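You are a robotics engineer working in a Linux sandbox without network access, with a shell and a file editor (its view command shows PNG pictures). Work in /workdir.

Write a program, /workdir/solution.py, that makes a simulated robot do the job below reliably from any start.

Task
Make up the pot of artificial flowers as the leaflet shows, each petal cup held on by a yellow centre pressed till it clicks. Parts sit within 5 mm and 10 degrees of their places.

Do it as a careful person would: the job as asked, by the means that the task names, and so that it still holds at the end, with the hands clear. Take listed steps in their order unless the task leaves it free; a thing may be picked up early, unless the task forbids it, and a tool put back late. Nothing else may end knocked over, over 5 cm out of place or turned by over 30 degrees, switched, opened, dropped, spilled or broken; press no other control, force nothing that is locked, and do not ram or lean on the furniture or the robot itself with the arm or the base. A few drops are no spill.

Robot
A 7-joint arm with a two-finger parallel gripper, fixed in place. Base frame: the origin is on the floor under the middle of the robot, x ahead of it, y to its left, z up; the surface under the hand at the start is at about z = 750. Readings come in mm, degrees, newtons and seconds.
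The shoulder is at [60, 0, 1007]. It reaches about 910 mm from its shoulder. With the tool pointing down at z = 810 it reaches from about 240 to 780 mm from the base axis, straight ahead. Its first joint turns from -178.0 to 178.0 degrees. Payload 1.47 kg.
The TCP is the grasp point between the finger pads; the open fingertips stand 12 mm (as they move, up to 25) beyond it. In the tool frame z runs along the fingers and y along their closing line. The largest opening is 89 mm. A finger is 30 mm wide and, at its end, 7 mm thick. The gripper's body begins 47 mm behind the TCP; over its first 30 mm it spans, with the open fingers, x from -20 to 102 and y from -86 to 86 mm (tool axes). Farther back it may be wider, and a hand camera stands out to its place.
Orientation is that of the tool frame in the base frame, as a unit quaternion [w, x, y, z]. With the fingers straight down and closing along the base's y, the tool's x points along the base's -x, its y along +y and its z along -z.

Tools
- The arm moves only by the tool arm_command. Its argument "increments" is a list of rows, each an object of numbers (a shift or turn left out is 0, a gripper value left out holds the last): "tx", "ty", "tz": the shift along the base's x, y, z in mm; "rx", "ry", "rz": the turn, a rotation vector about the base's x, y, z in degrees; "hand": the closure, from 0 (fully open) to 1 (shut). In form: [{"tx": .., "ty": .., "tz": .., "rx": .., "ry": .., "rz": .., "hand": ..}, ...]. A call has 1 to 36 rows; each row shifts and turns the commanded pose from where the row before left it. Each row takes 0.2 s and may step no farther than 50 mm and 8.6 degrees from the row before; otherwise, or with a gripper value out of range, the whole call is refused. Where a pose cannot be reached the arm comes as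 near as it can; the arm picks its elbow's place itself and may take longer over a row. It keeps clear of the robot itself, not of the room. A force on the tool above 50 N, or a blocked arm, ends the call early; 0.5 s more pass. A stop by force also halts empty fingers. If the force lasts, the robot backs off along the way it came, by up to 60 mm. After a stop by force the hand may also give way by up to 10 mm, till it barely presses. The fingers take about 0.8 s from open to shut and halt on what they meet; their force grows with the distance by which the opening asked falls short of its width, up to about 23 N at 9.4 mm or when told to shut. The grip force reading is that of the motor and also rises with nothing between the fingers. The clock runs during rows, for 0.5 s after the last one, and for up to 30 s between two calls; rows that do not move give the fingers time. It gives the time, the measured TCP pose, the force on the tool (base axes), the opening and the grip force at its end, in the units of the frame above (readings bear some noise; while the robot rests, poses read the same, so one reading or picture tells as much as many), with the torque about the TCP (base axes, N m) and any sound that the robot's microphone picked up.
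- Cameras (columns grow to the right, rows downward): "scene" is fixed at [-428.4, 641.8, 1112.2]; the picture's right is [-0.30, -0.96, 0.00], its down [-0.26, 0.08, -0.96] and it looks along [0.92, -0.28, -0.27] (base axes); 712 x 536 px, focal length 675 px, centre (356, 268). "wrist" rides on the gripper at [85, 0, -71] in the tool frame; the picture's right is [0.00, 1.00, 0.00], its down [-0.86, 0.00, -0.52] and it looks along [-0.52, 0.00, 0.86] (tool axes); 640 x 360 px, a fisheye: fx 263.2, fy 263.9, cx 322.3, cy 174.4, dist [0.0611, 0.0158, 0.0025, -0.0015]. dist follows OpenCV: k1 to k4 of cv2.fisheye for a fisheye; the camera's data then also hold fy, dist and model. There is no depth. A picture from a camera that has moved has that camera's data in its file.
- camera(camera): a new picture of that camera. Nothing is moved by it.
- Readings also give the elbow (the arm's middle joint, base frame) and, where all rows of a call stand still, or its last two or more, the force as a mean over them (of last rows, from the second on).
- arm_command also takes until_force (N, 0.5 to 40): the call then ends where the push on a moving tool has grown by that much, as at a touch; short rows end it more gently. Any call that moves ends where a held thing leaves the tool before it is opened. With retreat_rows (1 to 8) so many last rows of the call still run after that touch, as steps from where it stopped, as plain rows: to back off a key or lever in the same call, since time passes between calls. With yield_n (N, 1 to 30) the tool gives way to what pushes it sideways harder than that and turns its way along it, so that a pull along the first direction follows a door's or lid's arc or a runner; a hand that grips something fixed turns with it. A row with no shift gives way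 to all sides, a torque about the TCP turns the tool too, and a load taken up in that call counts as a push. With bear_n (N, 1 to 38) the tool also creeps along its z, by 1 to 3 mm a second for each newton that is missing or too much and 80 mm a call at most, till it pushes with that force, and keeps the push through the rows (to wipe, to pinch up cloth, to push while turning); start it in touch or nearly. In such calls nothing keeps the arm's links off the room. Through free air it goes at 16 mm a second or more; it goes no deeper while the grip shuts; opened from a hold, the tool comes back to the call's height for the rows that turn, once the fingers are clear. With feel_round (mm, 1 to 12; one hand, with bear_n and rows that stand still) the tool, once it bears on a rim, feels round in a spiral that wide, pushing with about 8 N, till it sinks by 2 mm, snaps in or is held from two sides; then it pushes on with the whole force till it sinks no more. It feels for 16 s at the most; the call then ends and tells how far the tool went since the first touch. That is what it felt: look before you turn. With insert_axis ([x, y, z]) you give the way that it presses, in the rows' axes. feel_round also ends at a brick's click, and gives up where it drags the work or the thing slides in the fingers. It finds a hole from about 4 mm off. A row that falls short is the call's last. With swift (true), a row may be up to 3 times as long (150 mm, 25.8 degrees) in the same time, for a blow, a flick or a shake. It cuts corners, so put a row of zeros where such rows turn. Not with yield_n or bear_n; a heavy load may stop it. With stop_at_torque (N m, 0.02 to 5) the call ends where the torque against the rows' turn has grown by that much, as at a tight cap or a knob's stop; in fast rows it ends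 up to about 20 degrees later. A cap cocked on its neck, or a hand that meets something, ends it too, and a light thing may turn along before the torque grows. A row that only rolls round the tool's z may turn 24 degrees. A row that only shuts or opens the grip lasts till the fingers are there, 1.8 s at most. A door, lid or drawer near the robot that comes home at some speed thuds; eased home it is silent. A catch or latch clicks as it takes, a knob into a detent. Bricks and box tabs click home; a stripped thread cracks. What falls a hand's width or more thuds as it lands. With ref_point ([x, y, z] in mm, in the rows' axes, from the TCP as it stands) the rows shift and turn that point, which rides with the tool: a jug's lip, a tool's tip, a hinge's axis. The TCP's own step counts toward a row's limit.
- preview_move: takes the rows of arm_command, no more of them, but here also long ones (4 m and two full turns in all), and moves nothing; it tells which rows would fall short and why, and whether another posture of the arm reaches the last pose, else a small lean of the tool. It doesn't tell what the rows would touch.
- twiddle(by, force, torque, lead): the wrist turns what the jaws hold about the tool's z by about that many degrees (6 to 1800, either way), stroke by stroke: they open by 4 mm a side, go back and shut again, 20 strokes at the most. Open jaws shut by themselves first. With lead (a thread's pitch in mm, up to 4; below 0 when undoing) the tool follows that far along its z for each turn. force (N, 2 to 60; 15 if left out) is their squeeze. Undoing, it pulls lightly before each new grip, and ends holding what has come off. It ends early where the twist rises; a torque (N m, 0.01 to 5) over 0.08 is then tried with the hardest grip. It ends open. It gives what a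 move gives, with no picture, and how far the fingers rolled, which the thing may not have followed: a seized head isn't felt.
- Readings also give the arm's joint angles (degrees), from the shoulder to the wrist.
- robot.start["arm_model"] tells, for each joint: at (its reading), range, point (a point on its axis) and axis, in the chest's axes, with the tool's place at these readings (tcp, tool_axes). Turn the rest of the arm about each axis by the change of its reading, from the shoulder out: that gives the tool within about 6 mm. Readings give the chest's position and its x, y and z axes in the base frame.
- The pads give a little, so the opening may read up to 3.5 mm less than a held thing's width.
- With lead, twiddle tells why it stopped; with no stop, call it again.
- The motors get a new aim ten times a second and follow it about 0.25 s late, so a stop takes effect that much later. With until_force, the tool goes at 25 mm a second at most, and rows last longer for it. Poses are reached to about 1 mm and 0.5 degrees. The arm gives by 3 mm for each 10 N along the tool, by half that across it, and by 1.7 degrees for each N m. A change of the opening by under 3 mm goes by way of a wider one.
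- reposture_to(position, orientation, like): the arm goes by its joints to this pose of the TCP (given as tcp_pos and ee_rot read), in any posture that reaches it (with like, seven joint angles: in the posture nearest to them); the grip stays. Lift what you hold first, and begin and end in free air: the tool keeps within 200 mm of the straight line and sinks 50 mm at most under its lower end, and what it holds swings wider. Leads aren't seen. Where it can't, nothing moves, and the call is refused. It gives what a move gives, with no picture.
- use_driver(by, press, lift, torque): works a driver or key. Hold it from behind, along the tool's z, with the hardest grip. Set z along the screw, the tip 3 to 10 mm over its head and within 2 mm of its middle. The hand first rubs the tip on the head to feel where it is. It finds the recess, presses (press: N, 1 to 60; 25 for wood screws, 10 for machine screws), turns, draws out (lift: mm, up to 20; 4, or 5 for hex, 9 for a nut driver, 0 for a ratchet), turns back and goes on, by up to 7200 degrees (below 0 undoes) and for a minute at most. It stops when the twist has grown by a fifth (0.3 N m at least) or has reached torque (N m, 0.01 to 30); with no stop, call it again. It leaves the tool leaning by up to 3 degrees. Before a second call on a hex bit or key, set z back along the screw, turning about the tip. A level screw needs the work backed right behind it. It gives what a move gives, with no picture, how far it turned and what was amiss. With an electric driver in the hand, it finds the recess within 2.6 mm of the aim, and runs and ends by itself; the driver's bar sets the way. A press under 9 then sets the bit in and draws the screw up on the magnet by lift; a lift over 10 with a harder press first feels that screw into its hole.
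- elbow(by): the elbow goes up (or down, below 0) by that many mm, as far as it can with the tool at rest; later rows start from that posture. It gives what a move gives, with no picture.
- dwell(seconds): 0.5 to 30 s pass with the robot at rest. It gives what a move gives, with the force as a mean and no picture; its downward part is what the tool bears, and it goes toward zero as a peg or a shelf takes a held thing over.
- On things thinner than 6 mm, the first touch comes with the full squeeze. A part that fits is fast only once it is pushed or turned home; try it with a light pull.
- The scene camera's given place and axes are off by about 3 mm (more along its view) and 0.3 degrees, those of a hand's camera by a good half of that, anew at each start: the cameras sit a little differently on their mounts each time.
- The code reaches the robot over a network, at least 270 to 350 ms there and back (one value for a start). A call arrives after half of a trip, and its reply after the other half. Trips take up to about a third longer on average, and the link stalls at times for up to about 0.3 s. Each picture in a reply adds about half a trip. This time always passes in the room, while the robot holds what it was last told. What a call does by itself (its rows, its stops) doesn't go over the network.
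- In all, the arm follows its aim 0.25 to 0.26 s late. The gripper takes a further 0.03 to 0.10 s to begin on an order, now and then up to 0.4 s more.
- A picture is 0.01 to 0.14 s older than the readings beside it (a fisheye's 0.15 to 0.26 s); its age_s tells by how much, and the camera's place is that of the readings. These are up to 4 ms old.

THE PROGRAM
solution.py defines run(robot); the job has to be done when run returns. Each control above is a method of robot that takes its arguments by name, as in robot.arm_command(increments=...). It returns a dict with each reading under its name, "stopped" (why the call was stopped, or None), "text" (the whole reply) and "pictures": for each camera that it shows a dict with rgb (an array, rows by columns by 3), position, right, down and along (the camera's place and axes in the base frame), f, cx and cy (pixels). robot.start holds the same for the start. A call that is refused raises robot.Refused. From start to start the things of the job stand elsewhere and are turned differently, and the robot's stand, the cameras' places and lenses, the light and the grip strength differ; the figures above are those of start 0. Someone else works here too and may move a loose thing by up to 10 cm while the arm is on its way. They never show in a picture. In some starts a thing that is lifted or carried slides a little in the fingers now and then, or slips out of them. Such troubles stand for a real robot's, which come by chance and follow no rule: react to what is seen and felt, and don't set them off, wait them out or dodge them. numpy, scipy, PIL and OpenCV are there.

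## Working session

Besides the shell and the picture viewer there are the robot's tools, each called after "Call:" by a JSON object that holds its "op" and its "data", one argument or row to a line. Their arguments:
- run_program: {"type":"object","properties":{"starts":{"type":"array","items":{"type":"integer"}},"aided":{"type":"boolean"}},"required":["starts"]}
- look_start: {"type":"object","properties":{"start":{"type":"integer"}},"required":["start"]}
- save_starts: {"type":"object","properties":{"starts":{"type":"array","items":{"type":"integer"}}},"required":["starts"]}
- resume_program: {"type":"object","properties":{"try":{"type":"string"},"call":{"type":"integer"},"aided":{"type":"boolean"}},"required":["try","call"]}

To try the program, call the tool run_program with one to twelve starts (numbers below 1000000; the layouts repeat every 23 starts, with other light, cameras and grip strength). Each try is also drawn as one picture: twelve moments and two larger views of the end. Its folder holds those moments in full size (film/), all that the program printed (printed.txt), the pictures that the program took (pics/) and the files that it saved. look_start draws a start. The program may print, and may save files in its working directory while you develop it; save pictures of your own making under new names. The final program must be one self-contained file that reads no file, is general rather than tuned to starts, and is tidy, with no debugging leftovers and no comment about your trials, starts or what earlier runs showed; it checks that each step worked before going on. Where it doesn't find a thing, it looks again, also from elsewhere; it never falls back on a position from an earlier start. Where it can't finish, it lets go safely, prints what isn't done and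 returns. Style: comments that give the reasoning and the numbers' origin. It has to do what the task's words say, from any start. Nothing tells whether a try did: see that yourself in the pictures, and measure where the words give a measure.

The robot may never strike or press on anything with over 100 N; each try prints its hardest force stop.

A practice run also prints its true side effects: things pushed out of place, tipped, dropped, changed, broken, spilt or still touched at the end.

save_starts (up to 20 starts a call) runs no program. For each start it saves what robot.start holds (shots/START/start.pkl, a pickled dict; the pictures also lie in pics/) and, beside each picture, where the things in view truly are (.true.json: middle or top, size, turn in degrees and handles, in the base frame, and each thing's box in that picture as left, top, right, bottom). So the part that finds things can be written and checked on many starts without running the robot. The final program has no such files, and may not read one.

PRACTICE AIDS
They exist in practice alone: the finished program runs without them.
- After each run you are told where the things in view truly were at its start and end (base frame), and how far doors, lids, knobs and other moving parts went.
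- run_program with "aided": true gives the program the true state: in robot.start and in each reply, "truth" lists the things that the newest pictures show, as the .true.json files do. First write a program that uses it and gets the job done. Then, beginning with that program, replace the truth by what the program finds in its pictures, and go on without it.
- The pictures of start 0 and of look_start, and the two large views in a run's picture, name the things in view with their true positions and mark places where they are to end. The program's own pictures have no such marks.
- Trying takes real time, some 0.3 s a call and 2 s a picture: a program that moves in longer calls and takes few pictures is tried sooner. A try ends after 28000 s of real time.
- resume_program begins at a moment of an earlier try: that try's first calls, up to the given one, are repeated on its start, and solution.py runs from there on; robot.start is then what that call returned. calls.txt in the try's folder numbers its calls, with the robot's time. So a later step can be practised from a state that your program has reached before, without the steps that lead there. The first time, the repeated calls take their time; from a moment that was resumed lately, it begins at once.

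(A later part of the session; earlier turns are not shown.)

```bash
cd /workdir && cat src/a_geom.py src/b_picture.py src/c_parts.py
```

```text
"""Makes up the pot of artificial flowers in the order of the leaflet.

The leaflet's steps: the stem block into the pot, four leaf sprigs into the corner holes, four flower stems into the
edge holes, a petal cup on each stem, a yellow centre on each cup, and the bud spike into the middle hole.

Every part goes the same way: find it from above, fit its outline in close pictures, choose a grasp that is clear both
where it lies and where it goes, measure it again in the fingers, push it home by feel, let go and look at the result.
Lengths are in mm, angles in degrees, forces in N.
"""
import copy

import cv2
import numpy as np
from scipy import ndimage
from scipy.optimize import least_squares
from scipy.spatial import cKDTree
from scipy.spatial.transform import Rotation

cv2.setNumThreads(1)
log = lambda *a: None  #dev

# ---------------------------------------------------------------------------------------------------------- geometry

UP = np.array([0.0, 0.0, 1.0])
EAST = np.array([1.0, 0.0, 0.0])


def unit(v):
    v = np.asarray(v, float)
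    return v / (np.linalg.norm(v, axis=-1, keepdims=True) + 1e-12)


def length(v):
    return np.linalg.norm(v, axis=-1)


def sin(deg):
    return np.sin(np.radians(deg))


def cos(deg):
    return np.cos(np.radians(deg))


def wrap(deg, period=360.0):
    return (deg + period / 2) % period - period / 2


def heading(deg):
    """The level unit vector(s) at that angle from the base's x."""
    deg = np.asarray(deg, float)
    return np.stack([cos(deg), sin(deg), 0 * deg], -1)


def bearing(v):
    return np.degrees(np.arctan2(v[..., 1], v[..., 0]))


def angle(a, b):
    return np.degrees(np.arccos(np.clip(np.sum(unit(a) * unit(b), -1), -1, 1)))


def leaning(tilt, toward):
    """The unit vector that leans from upright by `tilt` toward the bearing `toward`."""
    tilt = np.asarray(tilt, float)[..., None]
    return UP * cos(tilt) + heading(toward) * sin(tilt)


def turn(vector):
    """Rotation matrix of a rotation vector."""
    return Rotation.from_rotvec(np.radians(vector)).as_matrix()


def turn_vector(matrix):
    return np.degrees(Rotation.from_matrix(matrix).as_rotvec())


def swing(a, b):
    """The smallest rotation that takes direction a to direction b."""
    return turn(unit(np.cross(a, b)) * angle(a, b))


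def frame(z, x=None):
    """Axes (as columns) with that z, and x as near to the given one as may be."""
    z = unit(z)
    if x is None:
        x = np.where(np.abs(z[..., :1]) < 0.9, EAST, UP)
    x = unit(x - z * np.sum(x * z, -1, keepdims=True))
    z = np.broadcast_to(z, x.shape)
    return np.stack([x, np.cross(z, x), z], -1)


class Pose:
    """A place and axes. A round part's pose has its origin at the foot and z along it; `a * b` chains poses."""

    def __init__(self, p, R=None):
        self.p = np.array(p, float)
        self.R = np.eye(3) if R is None else np.array(R, float)

    def __mul__(self, other):
        return Pose(self.p + self.R @ other.p, self.R @ other.R)

    def inverse(self):
        return Pose(-self.R.T @ self.p, self.R.T)

    def to_world(self, points):
        return np.asarray(points, float) @ self.R.T + self.p

    def to_local(self, points):
        return (np.asarray(points, float) - self.p) @ self.R

    def moved(self, shift):
        return Pose(self.p + shift, self.R)

    def along(self, s):
        return self.p + self.z * s

    @property
    def z(self):
        return self.R[:, 2]

    @property
    def yaw(self):
        return bearing(self.R[:, 0])


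def flat_pose(p, yaw):
    return Pose(p, turn(UP * yaw))


def ramp(value, zero, one):
    """0 at `zero`, 1 at `one`, straight between and level beyond."""
    return np.clip((value - zero) / (one - zero), 0, 1)


# ---------------------------------------------------------------------------------------------------------- the hand

FULL_OPENING = 88.9
CAMERA_AT = np.array([85.0, 0.0, -71.0])        # in the tool frame, from the robot's description
WRIST_LENGTH = 250.0                            # about how far the wrist's joints lie behind the TCP
CAMERA_PITCH = 31.1                             # its view leans this far from the tool's z, toward the fingers


def tip_reach(opening):
    """How far the fingertips stand beyond the TCP: they swing on 55 mm links, from 12 (open) to 25 (shut)."""
    return np.sqrt(55.0 ** 2 - (opening / 2 - 9.0) ** 2) - 30.0


def hand_boxes(opening):
    """The half of the hand at y >= 0, as boxes [low corner, high corner] in the tool frame. Pad, finger, knuckle and
    links are as the hand's camera shows them; body, camera and wrist as the scene camera does."""
    y, z = opening / 2, tip_reach(opening)
    return np.array([
        [[-16, y, z - 48], [16, y + 7, z]],
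        [[-9, y + 7, z - 48], [9, y + 14, z - 11]],
        [[-13, y + 5, z - 55], [13, y + 20, z - 41]],
        [[-10, y, z - 70], [10, y + 34, z - 52]],
        [[-10, 0, z - 90], [10, y + 48, z - 63]],
        [[-27, 0, -77], [27, 53, -47]],
        [[-38, 0, -150], [38, 53, -70]],
        [[-58, 0, -125], [-33, 30, -84]],
        [[72, 0, -108], [114, 18, -62]],
        [[36, 0, -138], [100, 12, -95]],
        [[-50, 0, -330], [50, 50, -150]]], float)


def box_corners(boxes):
    """The corners of each box and of its mirror image across the closing plane: (2 x boxes, 8, 3)."""
    high = np.array(list(np.ndindex(2, 2, 2)), bool)
    corners = np.where(high, boxes[:, None, 1], boxes[:, None, 0])
    return np.concatenate([corners, corners * [1, -1, 1]])


# ---------------------------------------------------------------------------------------------------------- pictures

GREEN, OLIVE, LIME, YELLOW, TAN, PALE, DARK, BARE = range(8)


def band(value, low, high, soft):
    return ramp(value, low - soft, low + soft) * ramp(value, high + soft, high - soft)


class Picture:
    """A picture of the hand's fisheye camera, as soft maps (0 to 255) of the colours that tell the things apart."""

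    def __init__(self, data, tool, opening, white, mount):
        self.rgb = data["rgb"]
        self.tool = tool
        self.camera = tool * mount
        self.focal = np.array([data["f"], data["fy"]], np.float32)
        self.middle = np.array([data["cx"], data["cy"]], np.float32)
        self.dist = [float(k) for k in data["dist"]]
        self.size = np.array(self.rgb.shape[1::-1], np.float32)
        self.shown = self.clear_of_hand(opening)
        self.classify(white)

    def classify(self, white):
        """With the grey mat as white, ln(red/green) and ln(blue/green) are about the same in any light: stalks
        (-0.3, -0.75), the block (-0.55, -0.7), buds and cup discs (-0.15, -0.8), the spike's head (0, -0.9), centres
        (0.2, -1.3), holders (0.25, -0.4), petals (0, -0.15), the table (0.5, below -0.65). OLIVE is the green of the
        stalks without that of the block: it goes by the ratio of the two, which blur leaves alone."""
        logs = np.log(cv2.GaussianBlur(self.rgb.astype(np.float32), (0, 0), 0.6) / np.float32(white) + 3)
        red, blue = logs[..., 0] - logs[..., 1], logs[..., 2] - logs[..., 1]
        green = ramp(red, -0.02, -0.24) * ramp(blue, -0.05, -0.3)
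        maps = [green,
                green * ramp(blue / np.minimum(red, -0.02), 1.45, 2.05),
                band(red, -0.27, 0.09, 0.05) * ramp(blue, -0.25, -0.65),
                band(red, 0.09, 0.34, 0.07) * ramp(blue, -0.35, -1.0),
                band(red, 0.13, 0.38, 0.06) * band(blue, -0.65, -0.18, 0.1),
                band(red, -0.1, 0.1, 0.04) * band(blue, -0.5, -0.055, 0.035),
                1 - logs[..., 1] / 6,
                ramp(blue, -0.7, -0.3)]
        self.maps = (np.concatenate(maps) * 255).astype(np.uint8)
        # Brightness and the two ratios, scaled so that a plain edge (0.5, 0.2 and 0.3) is a step of 20 in each.
        tones = np.dstack([logs[..., 1] * 40, red * 100 + 128, blue * 67 + 200])
        self.tones = np.clip(tones, 0, 255).astype(np.uint8)

    def clear_of_hand(self, opening):
        """Which pixels show the room: not the fingers, the gripper's body (the last 25 rows) or the lens's rim."""
        rows, columns = self.rgb.shape[:2]
        shown = np.zeros((rows, columns), np.uint8)
        cv2.circle(shown, (int(self.middle[0]), int(self.middle[1])), int(1.17 * self.focal[0]), 1, -1)
        shown[-25:] = 0
        for corners in box_corners(hand_boxes(opening)[:5]):
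            outline = cv2.convexHull(self.project(self.tool.to_world(corners)))
            cv2.fillConvexPoly(shown, np.round(outline).astype(np.int32), 0)
        return cv2.erode(shown, np.ones((3, 3), np.uint8), borderValue=0).astype(bool)

    def without(self, shapes):
        """A copy that does not show what the shapes (sets of points) cover, nor 6 pixels round them."""
        other, shown = copy.copy(self), self.shown.astype(np.uint8)
        for points in shapes:
            outline = cv2.convexHull(np.round(self.project(points)).astype(np.int32))
            cv2.fillConvexPoly(shown, outline, 0)
            cv2.polylines(shown, [outline], True, 0, 12)
        other.shown = shown > 0
        return other

    def pixels(self, local):
        """Where points, given in the camera's frame, fall in the picture (OpenCV's fisheye model)."""
        local = local.astype(np.float32)
        radius = np.hypot(local[..., 0], local[..., 1]) + 1e-6
        off = np.arctan2(radius, local[..., 2])
        square = np.minimum(off * off, 2.0)
        k1, k2, k3, k4 = self.dist
        scale = off * (1 + square * (k1 + square * (k2 + square * (k3 + square * k4)))) / radius
        return local[..., :2] * scale[..., None] * self.focal + self.middle

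    def project(self, points):
        return self.pixels(self.camera.to_local(points))

    def shows(self, points):
        at = np.clip(self.project(points) + 0.5, 0, self.size - 1).astype(int)
        return self.shown[at[..., 1], at[..., 0]]

    def read(self, colour, pixels):
        """The maps' values (0 to 1) at a table of pixels; `colour` is one map's number, or one for each column."""
        at = np.clip(pixels, 0, self.size - 1)
        at[..., 1] += colour * self.size[1]
        return cv2.remap(self.maps, at, None, cv2.INTER_LINEAR) * np.float32(1 / 255)

    def speckle(self, points):
        """How much fine detail shows at a table of points: the brightness's Hessian, which is blind to straight edges."""
        logs = cv2.GaussianBlur(np.log(self.rgb[..., 1] + np.float32(10)), (0, 0), 0.7)
        xx, yy, xy = (cv2.Sobel(logs, -1, *order) for order in ((2, 0), (0, 2), (1, 1)))
        return cv2.remap(np.sqrt(np.abs(xx * yy - xy * xy)), self.project(points), None, cv2.INTER_LINEAR).mean() + 1e-4

    def contrast(self, pixels, others):
        """How unlike two tables of pixels look, whatever their colours: 0.5 for a plain edge, 1 at the most."""
        a, b = (cv2.remap(self.tones, at, None, cv2.INTER_LINEAR).astype(np.float32) for at in (pixels, others))
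        step = length(a - b)
        return step / (step + 20)


# ---------------------------------------------------------------------------------------------------------- the things

TABLE_Z = 750.0
MAT_Z = 758.0


class Edges:
    """An outline as pairs of points, one just inside and one just outside. A pair scores 1 where its colour is at the
    inner point alone; the logarithmic DARK map scores that for a step of about 1 to 2 in brightness."""

    def __init__(self, inner, outer, colour, weight):
        self.inner, self.outer = inner, outer
        self.colour = np.broadcast_to(colour, len(inner))
        self.weight = np.broadcast_to(weight, len(inner))

    @staticmethod
    def across(points, normals, slack, colour, weight=1.0):
        return Edges(points - normals * slack, points + normals * slack, colour, weight)

    @staticmethod
    def joined(parts):
        return Edges(*(np.concatenate([getattr(part, name) for part in parts])
                       for name in ("inner", "outer", "colour", "weight")))

    def only(self, keep):
        return Edges(self.inner[keep], self.outer[keep], self.colour[keep], self.weight[keep])


def ring_edges(middle, radius, slack, colour, weight=1.0, count=12):
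    out = heading(np.arange(count) * 360 / count)
    return Edges(middle + out * max(radius - slack, 0), middle + out * (radius + slack), colour, weight)


def square_sides(half, span, count):
    """Points along the four sides of a square, within `span` of each side's middle, and their outward normals."""
    out = np.repeat(heading([0, 90, 180, 270]), count, 0)
    along = np.tile(np.linspace(-span, span, count), 4)[:, None]
    return out * half + np.cross(UP, out) * along, out


def box_balls(half, height, step=6.0):
    """Small balls (x, y, z, radius) over the sides and top of a square box."""
    across = np.linspace(1 - half, half - 1, int(2 * half / step) + 2)
    grid = np.stack(np.meshgrid(across, across, np.linspace(1, height - 1, int(height / step) + 2)), -1).reshape(-1, 3)
    skin = grid[(np.abs(grid[:, :2]).max(1) > half - 1.1) | (grid[:, 2] > height - 1.1)]
    return np.c_[skin, np.ones(len(skin))]


def shell_balls(profile, ball, step=5.0):
    """Balls of one size that line a solid of revolution, given as (height, radius) pairs."""
    heights, radii = np.array(profile, float).T
    balls = []
    for s in np.linspace(heights[0] + ball / 2, heights[-1] - ball / 2, int(np.ptp(heights) / step) + 2):
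        radius = np.interp(s, heights, radii)
        count = int(2 * np.pi * (radius - ball) / step) + 1 if radius > ball else 1
        points = heading(np.arange(count) * 360 / count) * max(radius - ball, 0) + UP * s
        balls.append(np.c_[points, np.full(count, min(ball, radius))])
    return np.concatenate(balls)


class Kind:
    """What a kind of thing looks like (`edges`) and the room it takes (`balls`). All sizes were measured in close
    pictures of the hand's camera. `middle` is the height of the point that a fit turns it about."""
    round = False
    symmetry = 90.0

    def __init__(self, name, height, middle, balls):
        self.name, self.height, self.middle, self.balls = name, height, middle, balls
        self.long = height > 100


class Rod(Kind):
    """A round part made of convex pieces: (colour, weight, profile as (height, radius) pairs)."""
    round = True

    def __init__(self, name, middle, pieces):
        self.pieces = [(colour, weight, np.array(profile, float)) for colour, weight, profile in pieces]
        balls = np.concatenate([shell_balls(profile, 3.0, 4.0) for _, _, profile in self.pieces])
        super().__init__(name, self.pieces[-1][2][-1, 0], middle, balls)

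    def radius(self, heights):
        return np.max([np.interp(heights, *profile.T, left=0, right=0) for _, _, profile in self.pieces], 0)

    def edges(self, eye, slack):
        """The silhouette from `eye`, which lies in the part's x-z plane."""
        parts = []
        for colour, weight, profile in self.pieces:
            low, high = profile[0, 0], profile[-1, 0]
            heights = np.linspace(low + 2, high - 2, int((high - low) / 6) + 2)
            radii = np.interp(heights, *profile.T)[:, None]
            for side in heading([90, 270]):
                axis = heights[:, None] * UP
                parts.append(Edges(axis + side * np.maximum(radii - slack, 0), axis + side * (radii + slack),
                                   colour, weight))
            # At the two ends, the outline is the piece's farthest point in each direction across the view.
            view = unit(UP * (low + high) / 2 - eye)
            around = np.array([-60, -30, 0, 30, 60, 120, 150, 180, 210, 240.0])[:, None]
            normals = cos(around) * np.cross(view, heading(90)) + sin(around) * heading(90)
            level = normals * [1, 1, 0]
            far = profile[np.argmax(normals[:, 2:] * profile[:, 0] + length(level)[:, None] * profile[:, 1], 1)]
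            parts.append(Edges.across(far[:, :1] * UP + unit(level) * far[:, 1:], normals, slack, colour, weight))
        edges = Edges.joined(parts)
        return edges.only(~self.covers(edges.outer, eye))

    def covers(self, points, eye):
        """Whether the part itself lies on the line of sight to each point."""
        heights = np.arange(0, self.height + 0.1, 1.0)
        sight = (points - eye)[:, None]
        hits = eye + sight * ((heights - eye[2]) / (sight[..., 2] + 1e-6))[..., None]
        return (length(hits[..., :2]) < self.radius(heights)).any(1)


class Foot(Kind):
    """The end of a shaft, alone or with the rest of its outline. Pairs across the shaft count for it above the foot
    and against it beyond, so that a fit cannot gain by leaving out a faint end."""
    round = True

    def __init__(self, rod, alone=False):
        super().__init__(rod.name, rod.height, rod.middle, rod.balls)
        self.rod, self.alone = rod, alone

    def edges(self, eye, slack):
        slant = max(angle(eye, UP), 12.0)
        end = min(height - radius / np.tan(np.radians(slant)) for height, radius in SHAFT)
        steps = np.tile(np.arange(-5.5, 6), 2)
        axis = UP * (end + steps[:, None] * slack / sin(slant))
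        foot = Edges(axis, axis + np.repeat(heading([90, 270]), 12, 0) * (4 + slack), OLIVE, 2 * np.sign(steps))
        return foot if self.alone else Edges.joined([foot, self.rod.edges(eye, slack)])


class Sprig(Rod):
    LEAVES = np.array([[46, 4], [58, 11], [72, 20], [86, 25.0]])

    def __init__(self):
        super().__init__("leaf sprig", 66.0, [(OLIVE, 1.0, [(0, 1.3), (3, 2.9), (46, 2.9)]),
                                              (LIME, 1.0, [(84, 4.5), (89, 6), (98, 6), (105, 2.5)])])
        self.core = self.balls
        self.balls = np.concatenate([self.core, shell_balls(self.LEAVES, 4.0, 7.0)])

    def edges(self, eye, slack):
        """The leaves have no steady outline: they count as green near the axis and nothing green well beyond it."""
        heights = np.tile(np.arange(54, 80, 6.0), 2)[:, None]
        sides = np.repeat(heading([90, 270]), len(heights) // 2, 0) * np.interp(heights, *self.LEAVES.T)
        leaves = Edges(heights * UP + 0.35 * sides, heights * UP + sides + unit(sides) * 9, GREEN, 0.7)
        solid = super().edges(eye, slack)
        return Edges.joined([solid.only(np.abs(solid.outer[:, 2] - 66) > 22), leaves])


class Socket(Kind):
    """The dark hole in a centre's foot."""
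    round = True

    def __init__(self):
        super().__init__("socket", 0.0, 0.0, np.zeros((0, 4)))

    def edges(self, eye, slack):
        return ring_edges(0 * UP, 2.6, 1.6, DARK)


class Cup(Kind):
    round = True
    FLOOR, DISC, HOLE = 6.8, 8.5, 2.25          # height of the green disc inside the cup, its radius, its hole's
    WALL = np.array([[0, 9], [4, 17], [10, 22], [18, 24.5], [24, 24.0]])

    def __init__(self):
        super().__init__("petal cup", 24.0, self.FLOOR, shell_balls(self.WALL, 2.5))

    def disc(self, height, slack):
        return Edges.joined([ring_edges(UP * height, self.DISC, slack, LIME, count=24),
                             ring_edges(UP * height, self.HOLE, min(slack, 2), DARK)])

    def edges(self, eye, slack):
        """From below, the disc's underside shows. From above, the near petals hide what is seen through the wall below
        their notches, at a height of 17 mm."""
        if unit(eye)[2] < -sin(20):
            return Edges.joined([self.disc(0.0, slack), self.outside(eye, slack)])
        floor = self.disc(self.FLOOR, slack)
        sight = unit(eye - floor.outer)
        crossing = floor.outer + sight * (17 - self.FLOOR) / np.maximum(sight[:, 2:], 0.05)
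        return Edges.joined([floor.only(length(crossing[:, :2]) < 22), self.outside(eye, slack)])

    def outside(self, eye, slack):
        """The silhouette of the wall, which its six petals make wavy by about 2 mm."""
        view = unit(UP * 12 - eye)
        around = np.arange(0, 360, 15.0)[:, None]
        normals = cos(around) * np.cross(view, heading(90)) + sin(around) * heading(90)
        level = normals * [1, 1, 0]
        wall = np.minimum(self.WALL, [21, 23.5])
        far = wall[np.argmax(normals[:, 2:] * wall[:, 0] + length(level)[:, None] * wall[:, 1], 1)]
        return Edges.across(far[:, :1] * UP + unit(level) * far[:, 1:], normals, slack + 1.5, PALE, 0.7)


class Flower(Kind):
    """A stem with a cup on it: the cup's floor and wall, the pin above the floor, and the shaft well below."""
    round = True

    def __init__(self):
        super().__init__("flower", STEM.height, CUP_SEAT + Cup.FLOOR, STEM.balls)

    def edges(self, eye, slack):
        cup, stem = CUP.edges(eye - UP * CUP_SEAT, slack), STEM.edges(eye, slack)
        cup = cup.only(cup.colour != DARK)
        pin = stem.only(stem.inner[:, 2] > self.middle + 1)
        sight = unit(eye - stem.inner)
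        beside_cup = length((stem.inner + sight * (self.height - stem.inner[:, 2:]) / sight[:, 2:])[:, :2]) > 30
        return Edges.joined([Edges(cup.inner + UP * CUP_SEAT, cup.outer + UP * CUP_SEAT, cup.colour, cup.weight),
                             Edges(pin.inner, pin.outer, DARK, pin.weight), stem.only(beside_cup)])


class Box(Kind):
    def __init__(self, name, half, height, colour):
        super().__init__(name, height, height / 2, box_balls(half, height))
        self.half, self.colour = half, colour

    def edges(self, eye, slack):
        """The silhouette: the edges between a face that shows and one that does not."""
        size, faces = np.array([self.half, self.half, self.height / 2]), np.r_[np.eye(3), -np.eye(3)]
        shows, parts = faces @ (eye - UP * size) > np.abs(faces) @ size, []
        for seen in faces[shows]:
            for hidden in faces[~shows & (faces @ seen == 0)]:
                along = np.cross(seen, hidden)
                points = (UP + seen + hidden + along * np.linspace(-0.75, 0.75, 6)[:, None]) * size
                out = unit(np.cross(along, points - eye))
                parts.append(Edges.across(points, out * np.sign(out @ (seen + hidden))[:, None], slack, self.colour))
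        return Edges.joined(parts)


class Block(Box):
    PITCH, BORE = 20.0, 3.95
    CORNERS = [(1, 1), (-1, 1), (-1, -1), (1, -1)]
    SIDES = [(1, 0), (0, 1), (-1, 0), (0, -1)]
    MIDDLE = [(0, 0)]

    def __init__(self):
        super().__init__("stem block", 29.0, 34.0, GREEN)

    def hole(self, key):
        """A hole's mouth and axis in the block's frame. As in the leaflet, the corner holes lean outward by 30 degrees
        and the side holes by 15."""
        mouth = np.array([key[0] * self.PITCH, key[1] * self.PITCH, self.height])
        return Pose(mouth, frame(leaning(15.0 * (abs(key[0]) + abs(key[1])), bearing(mouth))))

    def edges(self, eye, slack):
        """Holes count for the top face and against the bottom one, where these show at 20 degrees or more."""
        parts, holes = [super().edges(eye, slack)], Holes(self.CORNERS + self.SIDES + self.MIDDLE).edges(eye, slack)
        if unit(eye - UP * self.height)[2] > sin(20):
            parts.append(holes)
        elif unit(eye)[2] < -sin(20):
            parts.append(Edges(holes.inner * [1, 1, 0], holes.outer * [1, 1, 0], DARK, -0.3))
        return Edges.joined(parts)


class Holes(Kind):
    """Some of the block's holes, which are all that shows well of it once it is in the green insert of the pot."""

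    def __init__(self, keys):
        super().__init__("holes", BLOCK.height, BLOCK.height, BLOCK.balls)
        self.keys = keys

    def edges(self, eye, slack):
        parts = []
        for hole in map(BLOCK.hole, self.keys):
            rim = hole.to_world(heading(np.arange(0, 360, 36.0)) * Block.BORE)
            rim -= hole.z * (rim[:, 2:] - self.height) / hole.z[2]
            parts.append(Edges.across(rim, unit(rim - hole.p), min(slack, 3.5), DARK))
        return Edges.joined(parts)


class Pot(Box):
    INSERT, INSERT_TOP, POCKET_FLOOR = 40.8, 61.5, 44.0

    def __init__(self):
        super().__init__("pot", 49.0, 66.0, PALE)
        self.middle = self.height
        rounded = length(np.maximum(np.abs(self.balls[:, :2]) - 33, 0)) < 18
        self.balls = self.balls[rounded & (np.abs(self.balls[:, :2]).max(1) > 30)]

    def edges(self, eye, slack):
        """The green insert in its white rim. From a slant the near rim, 3 mm farther out, hides the insert's edge."""
        points, out = square_sides(self.INSERT, 28, 10)
        behind_rim = (out @ eye - self.INSERT > 0.5 * (eye[2] - self.INSERT_TOP))[:, None]
        points = points + UP * self.INSERT_TOP + (out * 3 + UP * (self.height - self.INSERT_TOP)) * behind_rim
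        return Edges.across(points, out, slack, GREEN)


class Sheet(Kind):
    """A rectangle that stands out from the wooden table; its x runs away from the robot."""

    def __init__(self, name, corners, sides):
        super().__init__(name, 0.0, 0.0, np.zeros((0, 4)))
        self.corners, self.sides = np.array(corners, float), sides

    def edges(self, eye, slack):
        parts = []
        for side, count in self.sides:
            a, b = self.corners[side], self.corners[(side + 1) % 4]
            points = a + (b - a) * np.linspace(0.06, 0.94, count)[:, None]
            parts.append(Edges.across(points, unit((a + b) / 2 - self.corners.mean(0)), slack, BARE))
        return Edges.joined(parts)


SHAFT = [(0, 1.3), (3, 2.85)]
STEM = Rod("flower stem", 110.0, [(OLIVE, 1.0, SHAFT + [(100, 2.85)]),
                                  (OLIVE, 1.5, [(100.5, 3.2), (109, 7), (113, 7)]),
                                  (OLIVE, 1.5, [(113, 2), (124.5, 2), (126, 1.1)])])
SPIKE = Rod("bud spike", 147.0, [(OLIVE, 1.0, SHAFT + [(121, 2.85)]),
                                 (LIME, 1.0, [(121, 3), (127, 8), (162, 8), (172, 2.5)])])
CENTRE = Rod("flower centre", 12.5, [(YELLOW, 1.0, [(0, 4.3), (2.5, 6.1), (22, 6.1), (25, 4.5)])])
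CUP_SEAT, CENTRE_SEAT = 111.5, 117.0            # heights of their undersides on a stem
SPRIG, CUP, SOCKET, FLOWER, BLOCK, POT = Sprig(), Cup(), Socket(), Flower(), Block(), Pot()
HOLDER = Box("holder", 12.0, 33.0, TAN)
HOLDER_FLOOR = 4.0                              # a stem's foot stands this high in its holder
MAT_HALF = np.array([166.0, 321.0])
MAT = Sheet("mat", np.c_[MAT_HALF * [[-1, -1], [1, -1], [1, 1], [-1, 1]], np.zeros(4)],
            [(0, 10), (1, 20), (2, 10), (3, 20)])
LEAFLET_HALF, LEAFLET_LEAN, LEAFLET_SLOPE = 212.0, 26.0, 300.0
LEAFLET = Sheet("leaflet", [[0, -LEAFLET_HALF, 0], leaning(LEAFLET_LEAN, 0) * 60 + [0, -LEAFLET_HALF, 0],
                            leaning(LEAFLET_LEAN, 0) * 60 + [0, LEAFLET_HALF, 0], [0, LEAFLET_HALF, 0]],
                [(0, 5), (2, 5), (3, 30)])


class Thing:
    """One thing of the job. `sunk` is the length from its foot that a holder or a hole hides; `home` its place in the
    finished pot, once it is there; `views` the pictures that show it where it is now."""

    def __init__(self, kind, pose, score=1.0, sunk=0.0):
        self.kind, self.pose, self.score, self.sunk = kind, pose, score, sunk
        self.home, self.views = None, []

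    @property
    def middle(self):
        return self.pose.along(self.kind.middle)

    @property
    def tilt(self):
        return angle(self.pose.z, UP)

    def edges(self, eye, slack):
        edges = self.kind.edges(eye, slack)
        return edges.only(edges.inner[:, 2] > self.sunk + 2) if self.sunk else edges

    def upended(self):
        """The same thing the other way round."""
        return Thing(self.kind, self.pose * Pose(UP * self.kind.height, turn(EAST * 180)))

    def balls(self):
        return np.c_[self.pose.to_world(self.kind.balls[:, :3]), self.kind.balls[:, 3]]
```

```bash
cd /workdir && cat src/d_fit.py src/e_find.py
```

```text
# ---------------------------------------------------------------------------------------------------------- fitting

RANDOM = np.random.default_rng(0)


def climb(score, start, spread, rounds, count):
    """Cross-entropy search: draw candidates, keep the best sixth, draw the next ones like those."""
    mean, cover = start, spread
    for _ in range(rounds):
        drawn = mean + RANDOM.standard_normal((count, len(mean))) @ np.linalg.cholesky(cover).T
        drawn[0] = mean
        best = drawn[np.argsort(-score(drawn))[:count // 6]]
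        mean = best.mean(0)
        cover = 0.75 * np.atleast_2d(np.cov(best.T)) + 0.25 * cover + 1e-8 * np.eye(len(mean))
    return mean, cover


class Outline:
    """A thing's edges as some pictures should show them, ready to score many poses near the present one. `slack` is the
    half width of the edges in pixels. Colours fail in shadow and at a grazing view, so for a thing whose place is
    nearly known, any contrast may count too, by the share `contrast`."""

    def __init__(self, thing, pictures, slack, contrast=0.0):
        self.round, self.views, self.contrast = thing.kind.round, [], contrast
        for picture in pictures:
            eye = picture.camera.p
            pose = Pose(thing.pose.p, frame(thing.pose.z, eye - thing.pose.p)) if self.round else thing.pose
            edges = thing.edges(pose.to_local(eye), slack * length(eye - thing.middle) / picture.focal[0])
            keep = picture.shows(pose.to_world(edges.inner)) & picture.shows(pose.to_world(edges.outer))
            if keep.sum() > 0.25 * len(keep):
                self.views.append((picture, edges.only(keep)))
        self.weight = sum(edges.weight.clip(0).sum() for _, edges in self.views)

    def score(self, places, axes):
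        """The share (up to 1) of the outline that the pictures bear out, for each pose."""
        total = np.zeros(len(places))
        for picture, edges in self.views:
            at, look = picture.camera.p, picture.camera.R
            turned = frame(axes[..., 2], at - places) if self.round else axes
            seen, origin = np.swapaxes(turned, -1, -2) @ look, (places - at)[:, None] @ look
            inner, outer = (picture.pixels(points @ seen + origin) for points in (edges.inner, edges.outer))
            step = picture.read(edges.colour, inner) - picture.read(edges.colour, outer)
            step = np.where(edges.colour == DARK, np.tanh(step * 10), step)
            if self.contrast:
                step += self.contrast * (picture.contrast(inner, outer) - step)
            total += np.where(edges.weight < 0, step.clip(0), step) @ edges.weight
        return total / max(self.weight, 1.0)


def shifts(size, axes=np.eye(3)):
    return np.c_[np.atleast_2d(axes) * size, 0 * np.atleast_2d(axes)]


def turns(size, axes=np.eye(3)):
    return np.c_[0 * np.atleast_2d(axes), np.atleast_2d(axes) * size]


def level_moves(shift, yaw):
    return np.r_[shifts(shift, np.eye(3)[:2]), turns(yaw, UP)]


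def free_moves(thing, shift, tilt):
    return np.r_[shifts(shift), turns(tilt, thing.pose.R.T[:2])]


def fit(thing, pictures, moves, pivot=None, slacks=(4.0, 2.0, 1.0), pull=0.003, contrast=0.0):
    """Moves the thing to where its outline suits the pictures best, and returns that score. Each row of `moves` is one
    way that it may be off (a shift and a turn about `pivot`), of about the size expected. A slight `pull` toward the
    present pose settles what the pictures leave open."""
    start = thing.pose
    pivot = thing.middle if pivot is None else pivot

    def poses(amounts):
        steps = amounts @ moves
        turned = turn(steps[:, 3:])
        return pivot + steps[:, :3] + turned @ (start.p - pivot), turned @ start.R

    mean, cover = np.zeros(len(moves)), np.eye(len(moves))
    for slack in slacks:
        outline = Outline(thing, pictures, slack, contrast)
        if not outline.views:
            break
        mean, cover = climb(lambda amounts: outline.score(*poses(amounts)) - pull * (amounts ** 2).sum(1),
                            mean, cover, 5, 40 + 16 * len(moves))
        cover = cover * 2
        thing.pose = Pose(*(each[0] for each in poses(mean[None])))
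    thing.score = match(thing, pictures, contrast)
    return thing.score


def match(thing, pictures, contrast=0.0):
    return Outline(thing, pictures, 2.0, contrast).score(thing.pose.p[None], thing.pose.R[None])[0]


# ---------------------------------------------------------------------------------------------------------- finding

def top_view(pictures, colour, points):
    """One colour's map over a table of level points: the mean of the pictures, the near ones counting most."""
    total, weights = np.zeros(points.shape[:2]), np.zeros(points.shape[:2])
    for picture in pictures:
        weight = picture.shows(points) * (300 / length(points - picture.camera.p)) ** 4
        total += weight * picture.read(colour, picture.project(points))
        weights += weight
    return total / (weights + 1e-6), weights > 0


def level_grid(pose, xs, ys):
    return pose.to_world(np.stack(np.meshgrid(xs, ys, [0.0], indexing="ij"), -1)[:, :, 0])


def find_mat(pictures):
    """The mat: a rectangle without wood just inside its edge and with wood just outside. None if none shows."""
    step = 5.0
    points = level_grid(Pose(UP * MAT_Z), np.arange(-500, 1000, step), np.arange(-1000, 1000, step))
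    bare, seen = top_view(pictures, BARE, points)
    bare = np.where(seen, bare, 0.5).astype(np.float32)
    best = (-1.0, None)
    for yaw in np.arange(-90, 90, 2.5):
        reach = np.arange(-390, 391, step)
        beyond = (np.abs(level_grid(flat_pose(0 * UP, -yaw), reach, reach)[..., :2]) - MAT_HALF).max(-1)
        inside, outside = np.abs(beyond + 14) < 12, np.abs(beyond - 12) < 10
        scores = cv2.filter2D(bare, -1, (inside / inside.sum() - outside / outside.sum()).astype(np.float32))
        if scores.max() > best[0]:
            place = points[np.unravel_index(scores.argmax(), scores.shape)]
            best = (scores.max(), flat_pose(place, yaw + 180 * (heading(yaw) @ place < 0)))
    mat = Thing(MAT, best[1])
    return mat if fit(mat, pictures, level_moves(6, 1.5)) > 0.55 else None


def mat_colour(pictures, mat):
    """The mat's red, green and blue, with green as 1. It is grey, so this is the light's and the camera's cast."""
    points = level_grid(mat.pose, np.arange(-150, 150, 8.0), np.arange(-300, 300, 8.0)).reshape(-1, 3)
    colours = []
    for picture in pictures:
        at = np.round(picture.project(points[picture.shows(points)])).astype(int)
        colours.append(picture.rgb[at[:, 1], at[:, 0]] + 0.5)
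    colours = np.concatenate(colours)
    colours = colours[colours[:, 1] > 0.85 * np.median(colours[:, 1])]
    return np.median(colours / colours[:, 1:2], 0)


def by_score(things):
    return sorted(things, key=lambda thing: -thing.score)


def nearest(pictures, point, count):
    showing = [picture for picture in pictures if picture.shows(point)]
    return sorted(showing, key=lambda picture: length(picture.camera.p - point))[:count]


def wrong_way_round(centre, views):
    """A centre's outline is much the same either way round. One that stands on its head shows its socket as a dark
    disc, which scores near 1 where stamens score about 0.45. Of one that lies, the end with the stamens is speckled."""
    if abs(centre.pose.z[2]) > 0.7:
        socket = Thing(SOCKET, Pose(centre.middle + UP * 12))
        return (fit(socket, views, shifts(0.5), slacks=(3.0, 3.0)) > 0.8) != (centre.tilt > 90)
    patch, evidence = level_grid(Pose(0 * UP), np.linspace(7, 12, 11), np.linspace(-3.6, 3.6, 11)), 0.0
    for view in views:
        toward = frame(centre.pose.z, view.camera.p - centre.middle)
        head, foot = (centre.middle + 3 * toward[:, 0] + patch[..., :1] * toward[:, 2] * end + patch[..., 1:2] * toward[:, 1]
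                      for end in (1, -1))
        evidence += np.log(view.speckle(head) / view.speckle(foot))
    log("speckle", evidence)  #dev
    return evidence < 0


# How each kind may rest: (tilt, its spread, most height above the ground), the usual way first. Parts may lean on
# other things or hang over the mat's edge.
RESTS = {POT: [(0, 0, 0)], BLOCK: [(0, 0, 0), (90, 0, 0), (180, 0, 0)], HOLDER: [(0, 0, 0)],
         SPRIG: [(78, 5, 0), (75, 15, 12), (115, 15, 8)],
         STEM: [(88, 2, 0), (85, 18, 15)], SPIKE: [(88, 2, 0), (85, 15, 15)],
         CUP: [(0, 0, 0), (30, 12, 2), (180, 0, 0)], CENTRE: [(0, 0, 0), (90, 0, 0)]}
# What shows of it from above: (colour, height above the mat, size of the patch, how much it stands out at the least).
SIGNS = {POT: [(GREEN, 60, 60, 0.3)], BLOCK: [(GREEN, 34, 44, 0.35)], HOLDER: [(TAN, 28, 16, 0.27)],
         SPRIG: [(GREEN, 18, 22, 0.2)], STEM: [(GREEN, 3, 10, 0.2)], SPIKE: [(LIME, 4, 14, 0.24)],
         CUP: [(LIME, 6, 12, 0.12), (PALE, 8, 36, 0.25)], CENTRE: [(YELLOW, 3, 10, 0.15)]}
LEAST_SCORE = {POT: 0.55, BLOCK: 0.45, HOLDER: 0.35, SPRIG: 0.4, STEM: 0.45, SPIKE: 0.45, CUP: 0.35, CENTRE: 0.5}


class Scene:
    """What is known of the table: the mat, the leaflet and the things."""

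    def __init__(self, mat):
        self.mat, self.leaflet, self.things = mat, None, []
        self.ghosts = []                # things that a closer look did not bear out

    def all(self, kind):
        return [thing for thing in self.things if thing.kind is kind]

    def loose(self, kind):
        return [thing for thing in self.all(kind) if thing.home is None]

    def beyond_mat(self, points):
        return (np.abs(self.mat.pose.to_local(points)[..., :2]) - MAT_HALF).max(-1)

    def ground(self, points):
        return np.where(self.beyond_mat(points) < 0, MAT_Z, TABLE_Z)

    def grounds(self, point):
        """The heights that the ground may have at a point; near the mat's edge there are two."""
        return np.unique(self.ground(point + heading([0, 90, 180, 270]) * 8))

    def before_leaflet(self, points):
        """How far points are from the leaflet, taken as a wedge 200 mm deep behind its leaning face."""
        x, y, z = np.moveaxis(self.leaflet.pose.to_local(points), -1, 0)
        return np.max([z * sin(LEAFLET_LEAN) - x * cos(LEAFLET_LEAN), np.abs(y) - LEAFLET_HALF,
                       z - LEAFLET_SLOPE * cos(LEAFLET_LEAN), x - 200], 0)

    def find_leaflet(self, pictures):
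        """The leaflet stands behind the mat. Where it doesn't show, the whole strip behind the mat is kept off."""
        behind = self.mat.pose * Pose([MAT_HALF[0] + 60, 0, TABLE_Z - MAT_Z])
        tries = [Thing(LEAFLET, behind.moved(behind.R[:, 1] * side)) for side in (-70, 0, 70)]
        for leaflet in tries:
            fit(leaflet, pictures, np.r_[shifts(25, behind.R.T[:2]), turns(5, UP)], slacks=(20, 8, 2))
        self.leaflet = by_score(tries)[0]
        if self.leaflet.score < 0.4:
            self.leaflet.pose = behind.moved(behind.R[:, 0] * -40)

    def unexplained(self, pictures, but=None):
        """The pictures without what the known things cover in them."""
        shapes = [thing.balls()[:, :3] for thing in self.things if thing is not but]
        return [picture.without(shapes) for picture in pictures]

    def signs(self, kind, pictures):
        """Places that have the kind's colour and no known thing, best first. The holders are part of the mat; a loose
        thing may have rolled off it and been moved by another 100 mm, but then it has wood round it."""
        step, places, reach = 2.5, [], MAT_HALF + (0 if kind is HOLDER else 180)
        grid = level_grid(self.mat.pose, *(np.arange(-h, h, step) for h in reach))
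        bare, seen = top_view(pictures, BARE, grid)
        on_table = ndimage.uniform_filter(np.maximum(seen - bare, self.beyond_mat(grid) < 0), int(80 / step)) > 0.3
        pictures = self.unexplained(pictures)
        for colour, height, size, least in SIGNS[kind]:
            points = grid + UP * height
            shown, _ = top_view(pictures, colour, points)
            patch = ndimage.uniform_filter(shown, int(size / step) | 1)
            around = ndimage.uniform_filter(shown, int(3 * size / step) | 1)
            patch = ndimage.gaussian_filter(patch - around, 1)
            peaks = (patch == ndimage.maximum_filter(patch, int(size / step) | 1)) & (patch > least)
            peaks &= on_table & (self.before_leaflet(points) > -12)
            places += zip(patch[peaks], points[peaks])
        return [place for _, place in sorted(places, key=lambda found: -found[0])]

    def resting(self, kind, place, rest, views):
        """The likeliest of many random poses in which a kind may rest with its middle about over a place. A box's
        outline changes as it turns, so it is tried sector by sector."""
        tilt, spread, raised = rest
        sector, count = (360, 1500 if kind.long else 200) if kind.round else (15, 50)
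        sparse, best = kind.balls[::max(len(kind.balls) // 60, 1)], []
        for yaw in np.arange(0, 360 if tilt == 90 else 90, sector):
            axes = turn(UP * RANDOM.uniform(yaw, yaw + sector, (count, 1))) \
                @ turn(heading(90) * RANDOM.normal(tilt, spread, (count, 1)))
            middles = place + RANDOM.standard_normal((count, 3)) * SIGNS[kind][0][2] / 6
            lowest = (axes[:, 2] @ (sparse[:, :3] - UP * kind.middle).T - sparse[:, 3]).min(1)
            middles[:, 2] = self.ground(middles) - (lowest if tilt else -kind.middle) + RANDOM.uniform(0, raised, count)
            feet = middles - axes[..., 2] * kind.middle
            scores = Outline(Thing(kind, Pose(feet[0], axes[0])), views, 4.0).score(feet, axes)
            best += [Thing(kind, Pose(feet[i], axes[i]), scores[i]) for i in np.argsort(-scores)[:2]]
        return [thing for thing in by_score(best)[:2 if kind.long else 1] if thing.score > 0.5 * LEAST_SCORE[kind]]

    def fit_resting(self, thing, views, size=1.0, slacks=(4.0, 2.0, 1.0)):
        """Fits a loose thing, which may be off by about 3 mm times `size`. The ground's height is known better than
        pictures tell it, so a thing is taken to stand flat on it unless they plainly say otherwise."""
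        kind = thing.kind
        if thing.sunk:
            moves = np.r_[shifts(2 * size, np.eye(3)[:2]), turns(0.5, np.eye(3)[:2]), shifts(0.5, UP)]
            return fit(thing, views, moves, contrast=0.5)
        if not kind.round:
            moves = np.r_[level_moves(3 * size, 4 * size), shifts(0.7 * size, UP)]
        elif kind is CENTRE:
            moves = np.r_[level_moves(3 * size, 10 * size * (thing.tilt > 45)), shifts(1.5 * size, UP)]
        else:
            moves = free_moves(thing, 3 * size, (8 if kind is CUP else 4) * size)
        fit(thing, views, moves, slacks=slacks)
        tilt = 90 * round(thing.tilt / 90)
        if not kind.long and abs(thing.tilt - tilt) < 20:
            axes = swing(thing.pose.z, leaning(tilt, bearing(thing.pose.z))) @ thing.pose.R
            middle = thing.pose.along(kind.height / 2)
            rise = (kind.balls[:, 0] + kind.balls[:, 3]).max() if tilt == 90 else kind.height / 2
            flats = [Thing(kind, Pose(np.r_[middle[:2], ground + rise] - axes[:, 2] * kind.height / 2, axes))
                     for ground in self.grounds(middle)]
            for flat in flats:
                fit(flat, views, level_moves(1.5, 2.0 if tilt == 90 else 0.7), slacks=slacks[-2:])
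            if by_score(flats)[0].score > thing.score - 0.08:
                thing.pose = by_score(flats)[0].pose
        # An upturned cup looks much like an upright one that hovers, a lying centre like a standing one that is buried.
        thing.score -= 0.1 * (kind is CUP and thing.balls()[:, 2].min() > MAT_Z + 12) + 0.2 * self.buried(thing)
        return thing.score

    def buried(self, thing):
        return any(end[2] < self.grounds(end).min() - 4 for end in (thing.pose.p, thing.pose.along(thing.kind.height)))

    def explain(self, kind, place, views):
        """The thing of that kind that suits the views best at a place, or None. A block's outline is the same either
        way round, so on its side it is tried both ways."""
        tries = [thing for rest in RESTS[kind] for thing in self.resting(kind, place, rest, views)]
        for thing in tries:
            self.fit_resting(thing, views, slacks=(3.0, 2.0, 1.5))
        for thing in [thing.upended() for thing in tries if kind is BLOCK and thing.tilt > 45]:
            self.fit_resting(thing, views, 0.5, slacks=(2.0, 1.5))
            tries.append(thing)
        if kind is BLOCK and tries and by_score(tries)[0].score < 0.75:
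            # It may lean on something; with three more ways to move, a fit has to be plainly better to count.
            tries.append(Thing(kind, by_score(tries)[0].pose))
            tries[-1].score = fit(tries[-1], views, np.r_[shifts(4), turns(10)], slacks=(6.0, 3.0, 2.0, 1.5)) - 0.08
        return next((thing for thing in by_score(tries) if not self.buried(thing)), None)

    def borne_out(self, thing, views, but=None):
        """Whether two views at least show a thing, in what the known things (`but` one) leave open."""
        least = LEAST_SCORE[thing.kind] + 0.1 * sum(ghost.kind is thing.kind and length(ghost.middle - thing.middle) < 15
                                                    for ghost in self.ghosts)
        views = self.unexplained(views, but)
        scores = sorted([0.0] + [match(thing, [view]) for view in views])
        return match(thing, views) > least and scores[-2] > 0.7 * least

    def find(self, kind, pictures, count):
        """Adds up to `count` things of a kind that are not known yet."""
        places = self.signs(kind, pictures)[:2 * count + 6]
        for thing in by_score(filter(None, [self.explain(kind, at, nearest(pictures, at, 4)) for at in places])):
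            if count and self.borne_out(thing, nearest(pictures, thing.middle, 4)):
                self.things.append(thing)
                count -= 1

    def find_leaning(self, kind, pictures, spot):
        """Adds a long part that has come down near a spot and leans on something. The points of the room that all
        pictures show green, where no known thing accounts for it, should lie on it; so poses through two of them are
        tried."""
        reach = np.arange(-180, 181, 3.5)
        grid = level_grid(Pose([*spot[:2], TABLE_Z]), reach, reach).reshape(-1, 3)
        points, green, count = grid + np.arange(10, 260, 3.5)[:, None, None] * UP, 0.0, 0
        for picture in self.unexplained(pictures):
            shows, at = picture.shows(points), picture.project(points)
            green, count = green + shows * np.maximum(picture.read(GREEN, at), picture.read(LIME, at)), count + shows
        points = points[(count > 2) & (green > 0.55 * count) & (self.before_leaflet(points) > 0)]
        log("leaning", len(points))  #dev
        if len(points) < 10:
            return
        views = nearest(pictures, np.median(points, 0), 5)
        first, second = points[RANDOM.integers(len(points), size=(2, 8000))]
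        axes = frame(second - first + RANDOM.normal(0, 1, first.shape), EAST)
        feet = first - axes[..., 2] * RANDOM.uniform(0, kind.height, (len(first), 1))
        scores = Outline(Thing(kind, Pose(np.median(points, 0) - UP * kind.height / 2)), views, 4.0).score(feet, axes)
        tries = [Thing(kind, Pose(feet[i], axes[i])) for i in np.argsort(-scores)[:8]]
        for thing in tries:
            self.fit_resting(thing, views)
        log("tries", *by_score(tries)[:3])  #dev
        self.things += [thing for thing in by_score(tries) if not self.buried(thing) and self.borne_out(thing, views)][:1]

    def find_standing(self, pictures):
        """Adds the stems and the spike that stand in holders."""
        for holder in self.all(HOLDER):
            foot = holder.pose.along(HOLDER_FLOOR)
            if any(length(thing.pose.p - foot) < 12 for thing in self.all(STEM) + self.all(SPIKE)):
                continue
            views = nearest(pictures, foot + UP * 100, 4)
            tries = [Thing(kind, Pose(foot), sunk=HOLDER.height - HOLDER_FLOOR + 6) for kind in (STEM, SPIKE)]
            for thing in tries:
                fit(thing, views, np.r_[shifts(1.5, np.eye(3)[:2]), turns(1.0, np.eye(3)[:2])], slacks=(3.0, 1.5))
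            self.things += [thing for thing in by_score(tries)[:1] if thing.score > 0.2]
```

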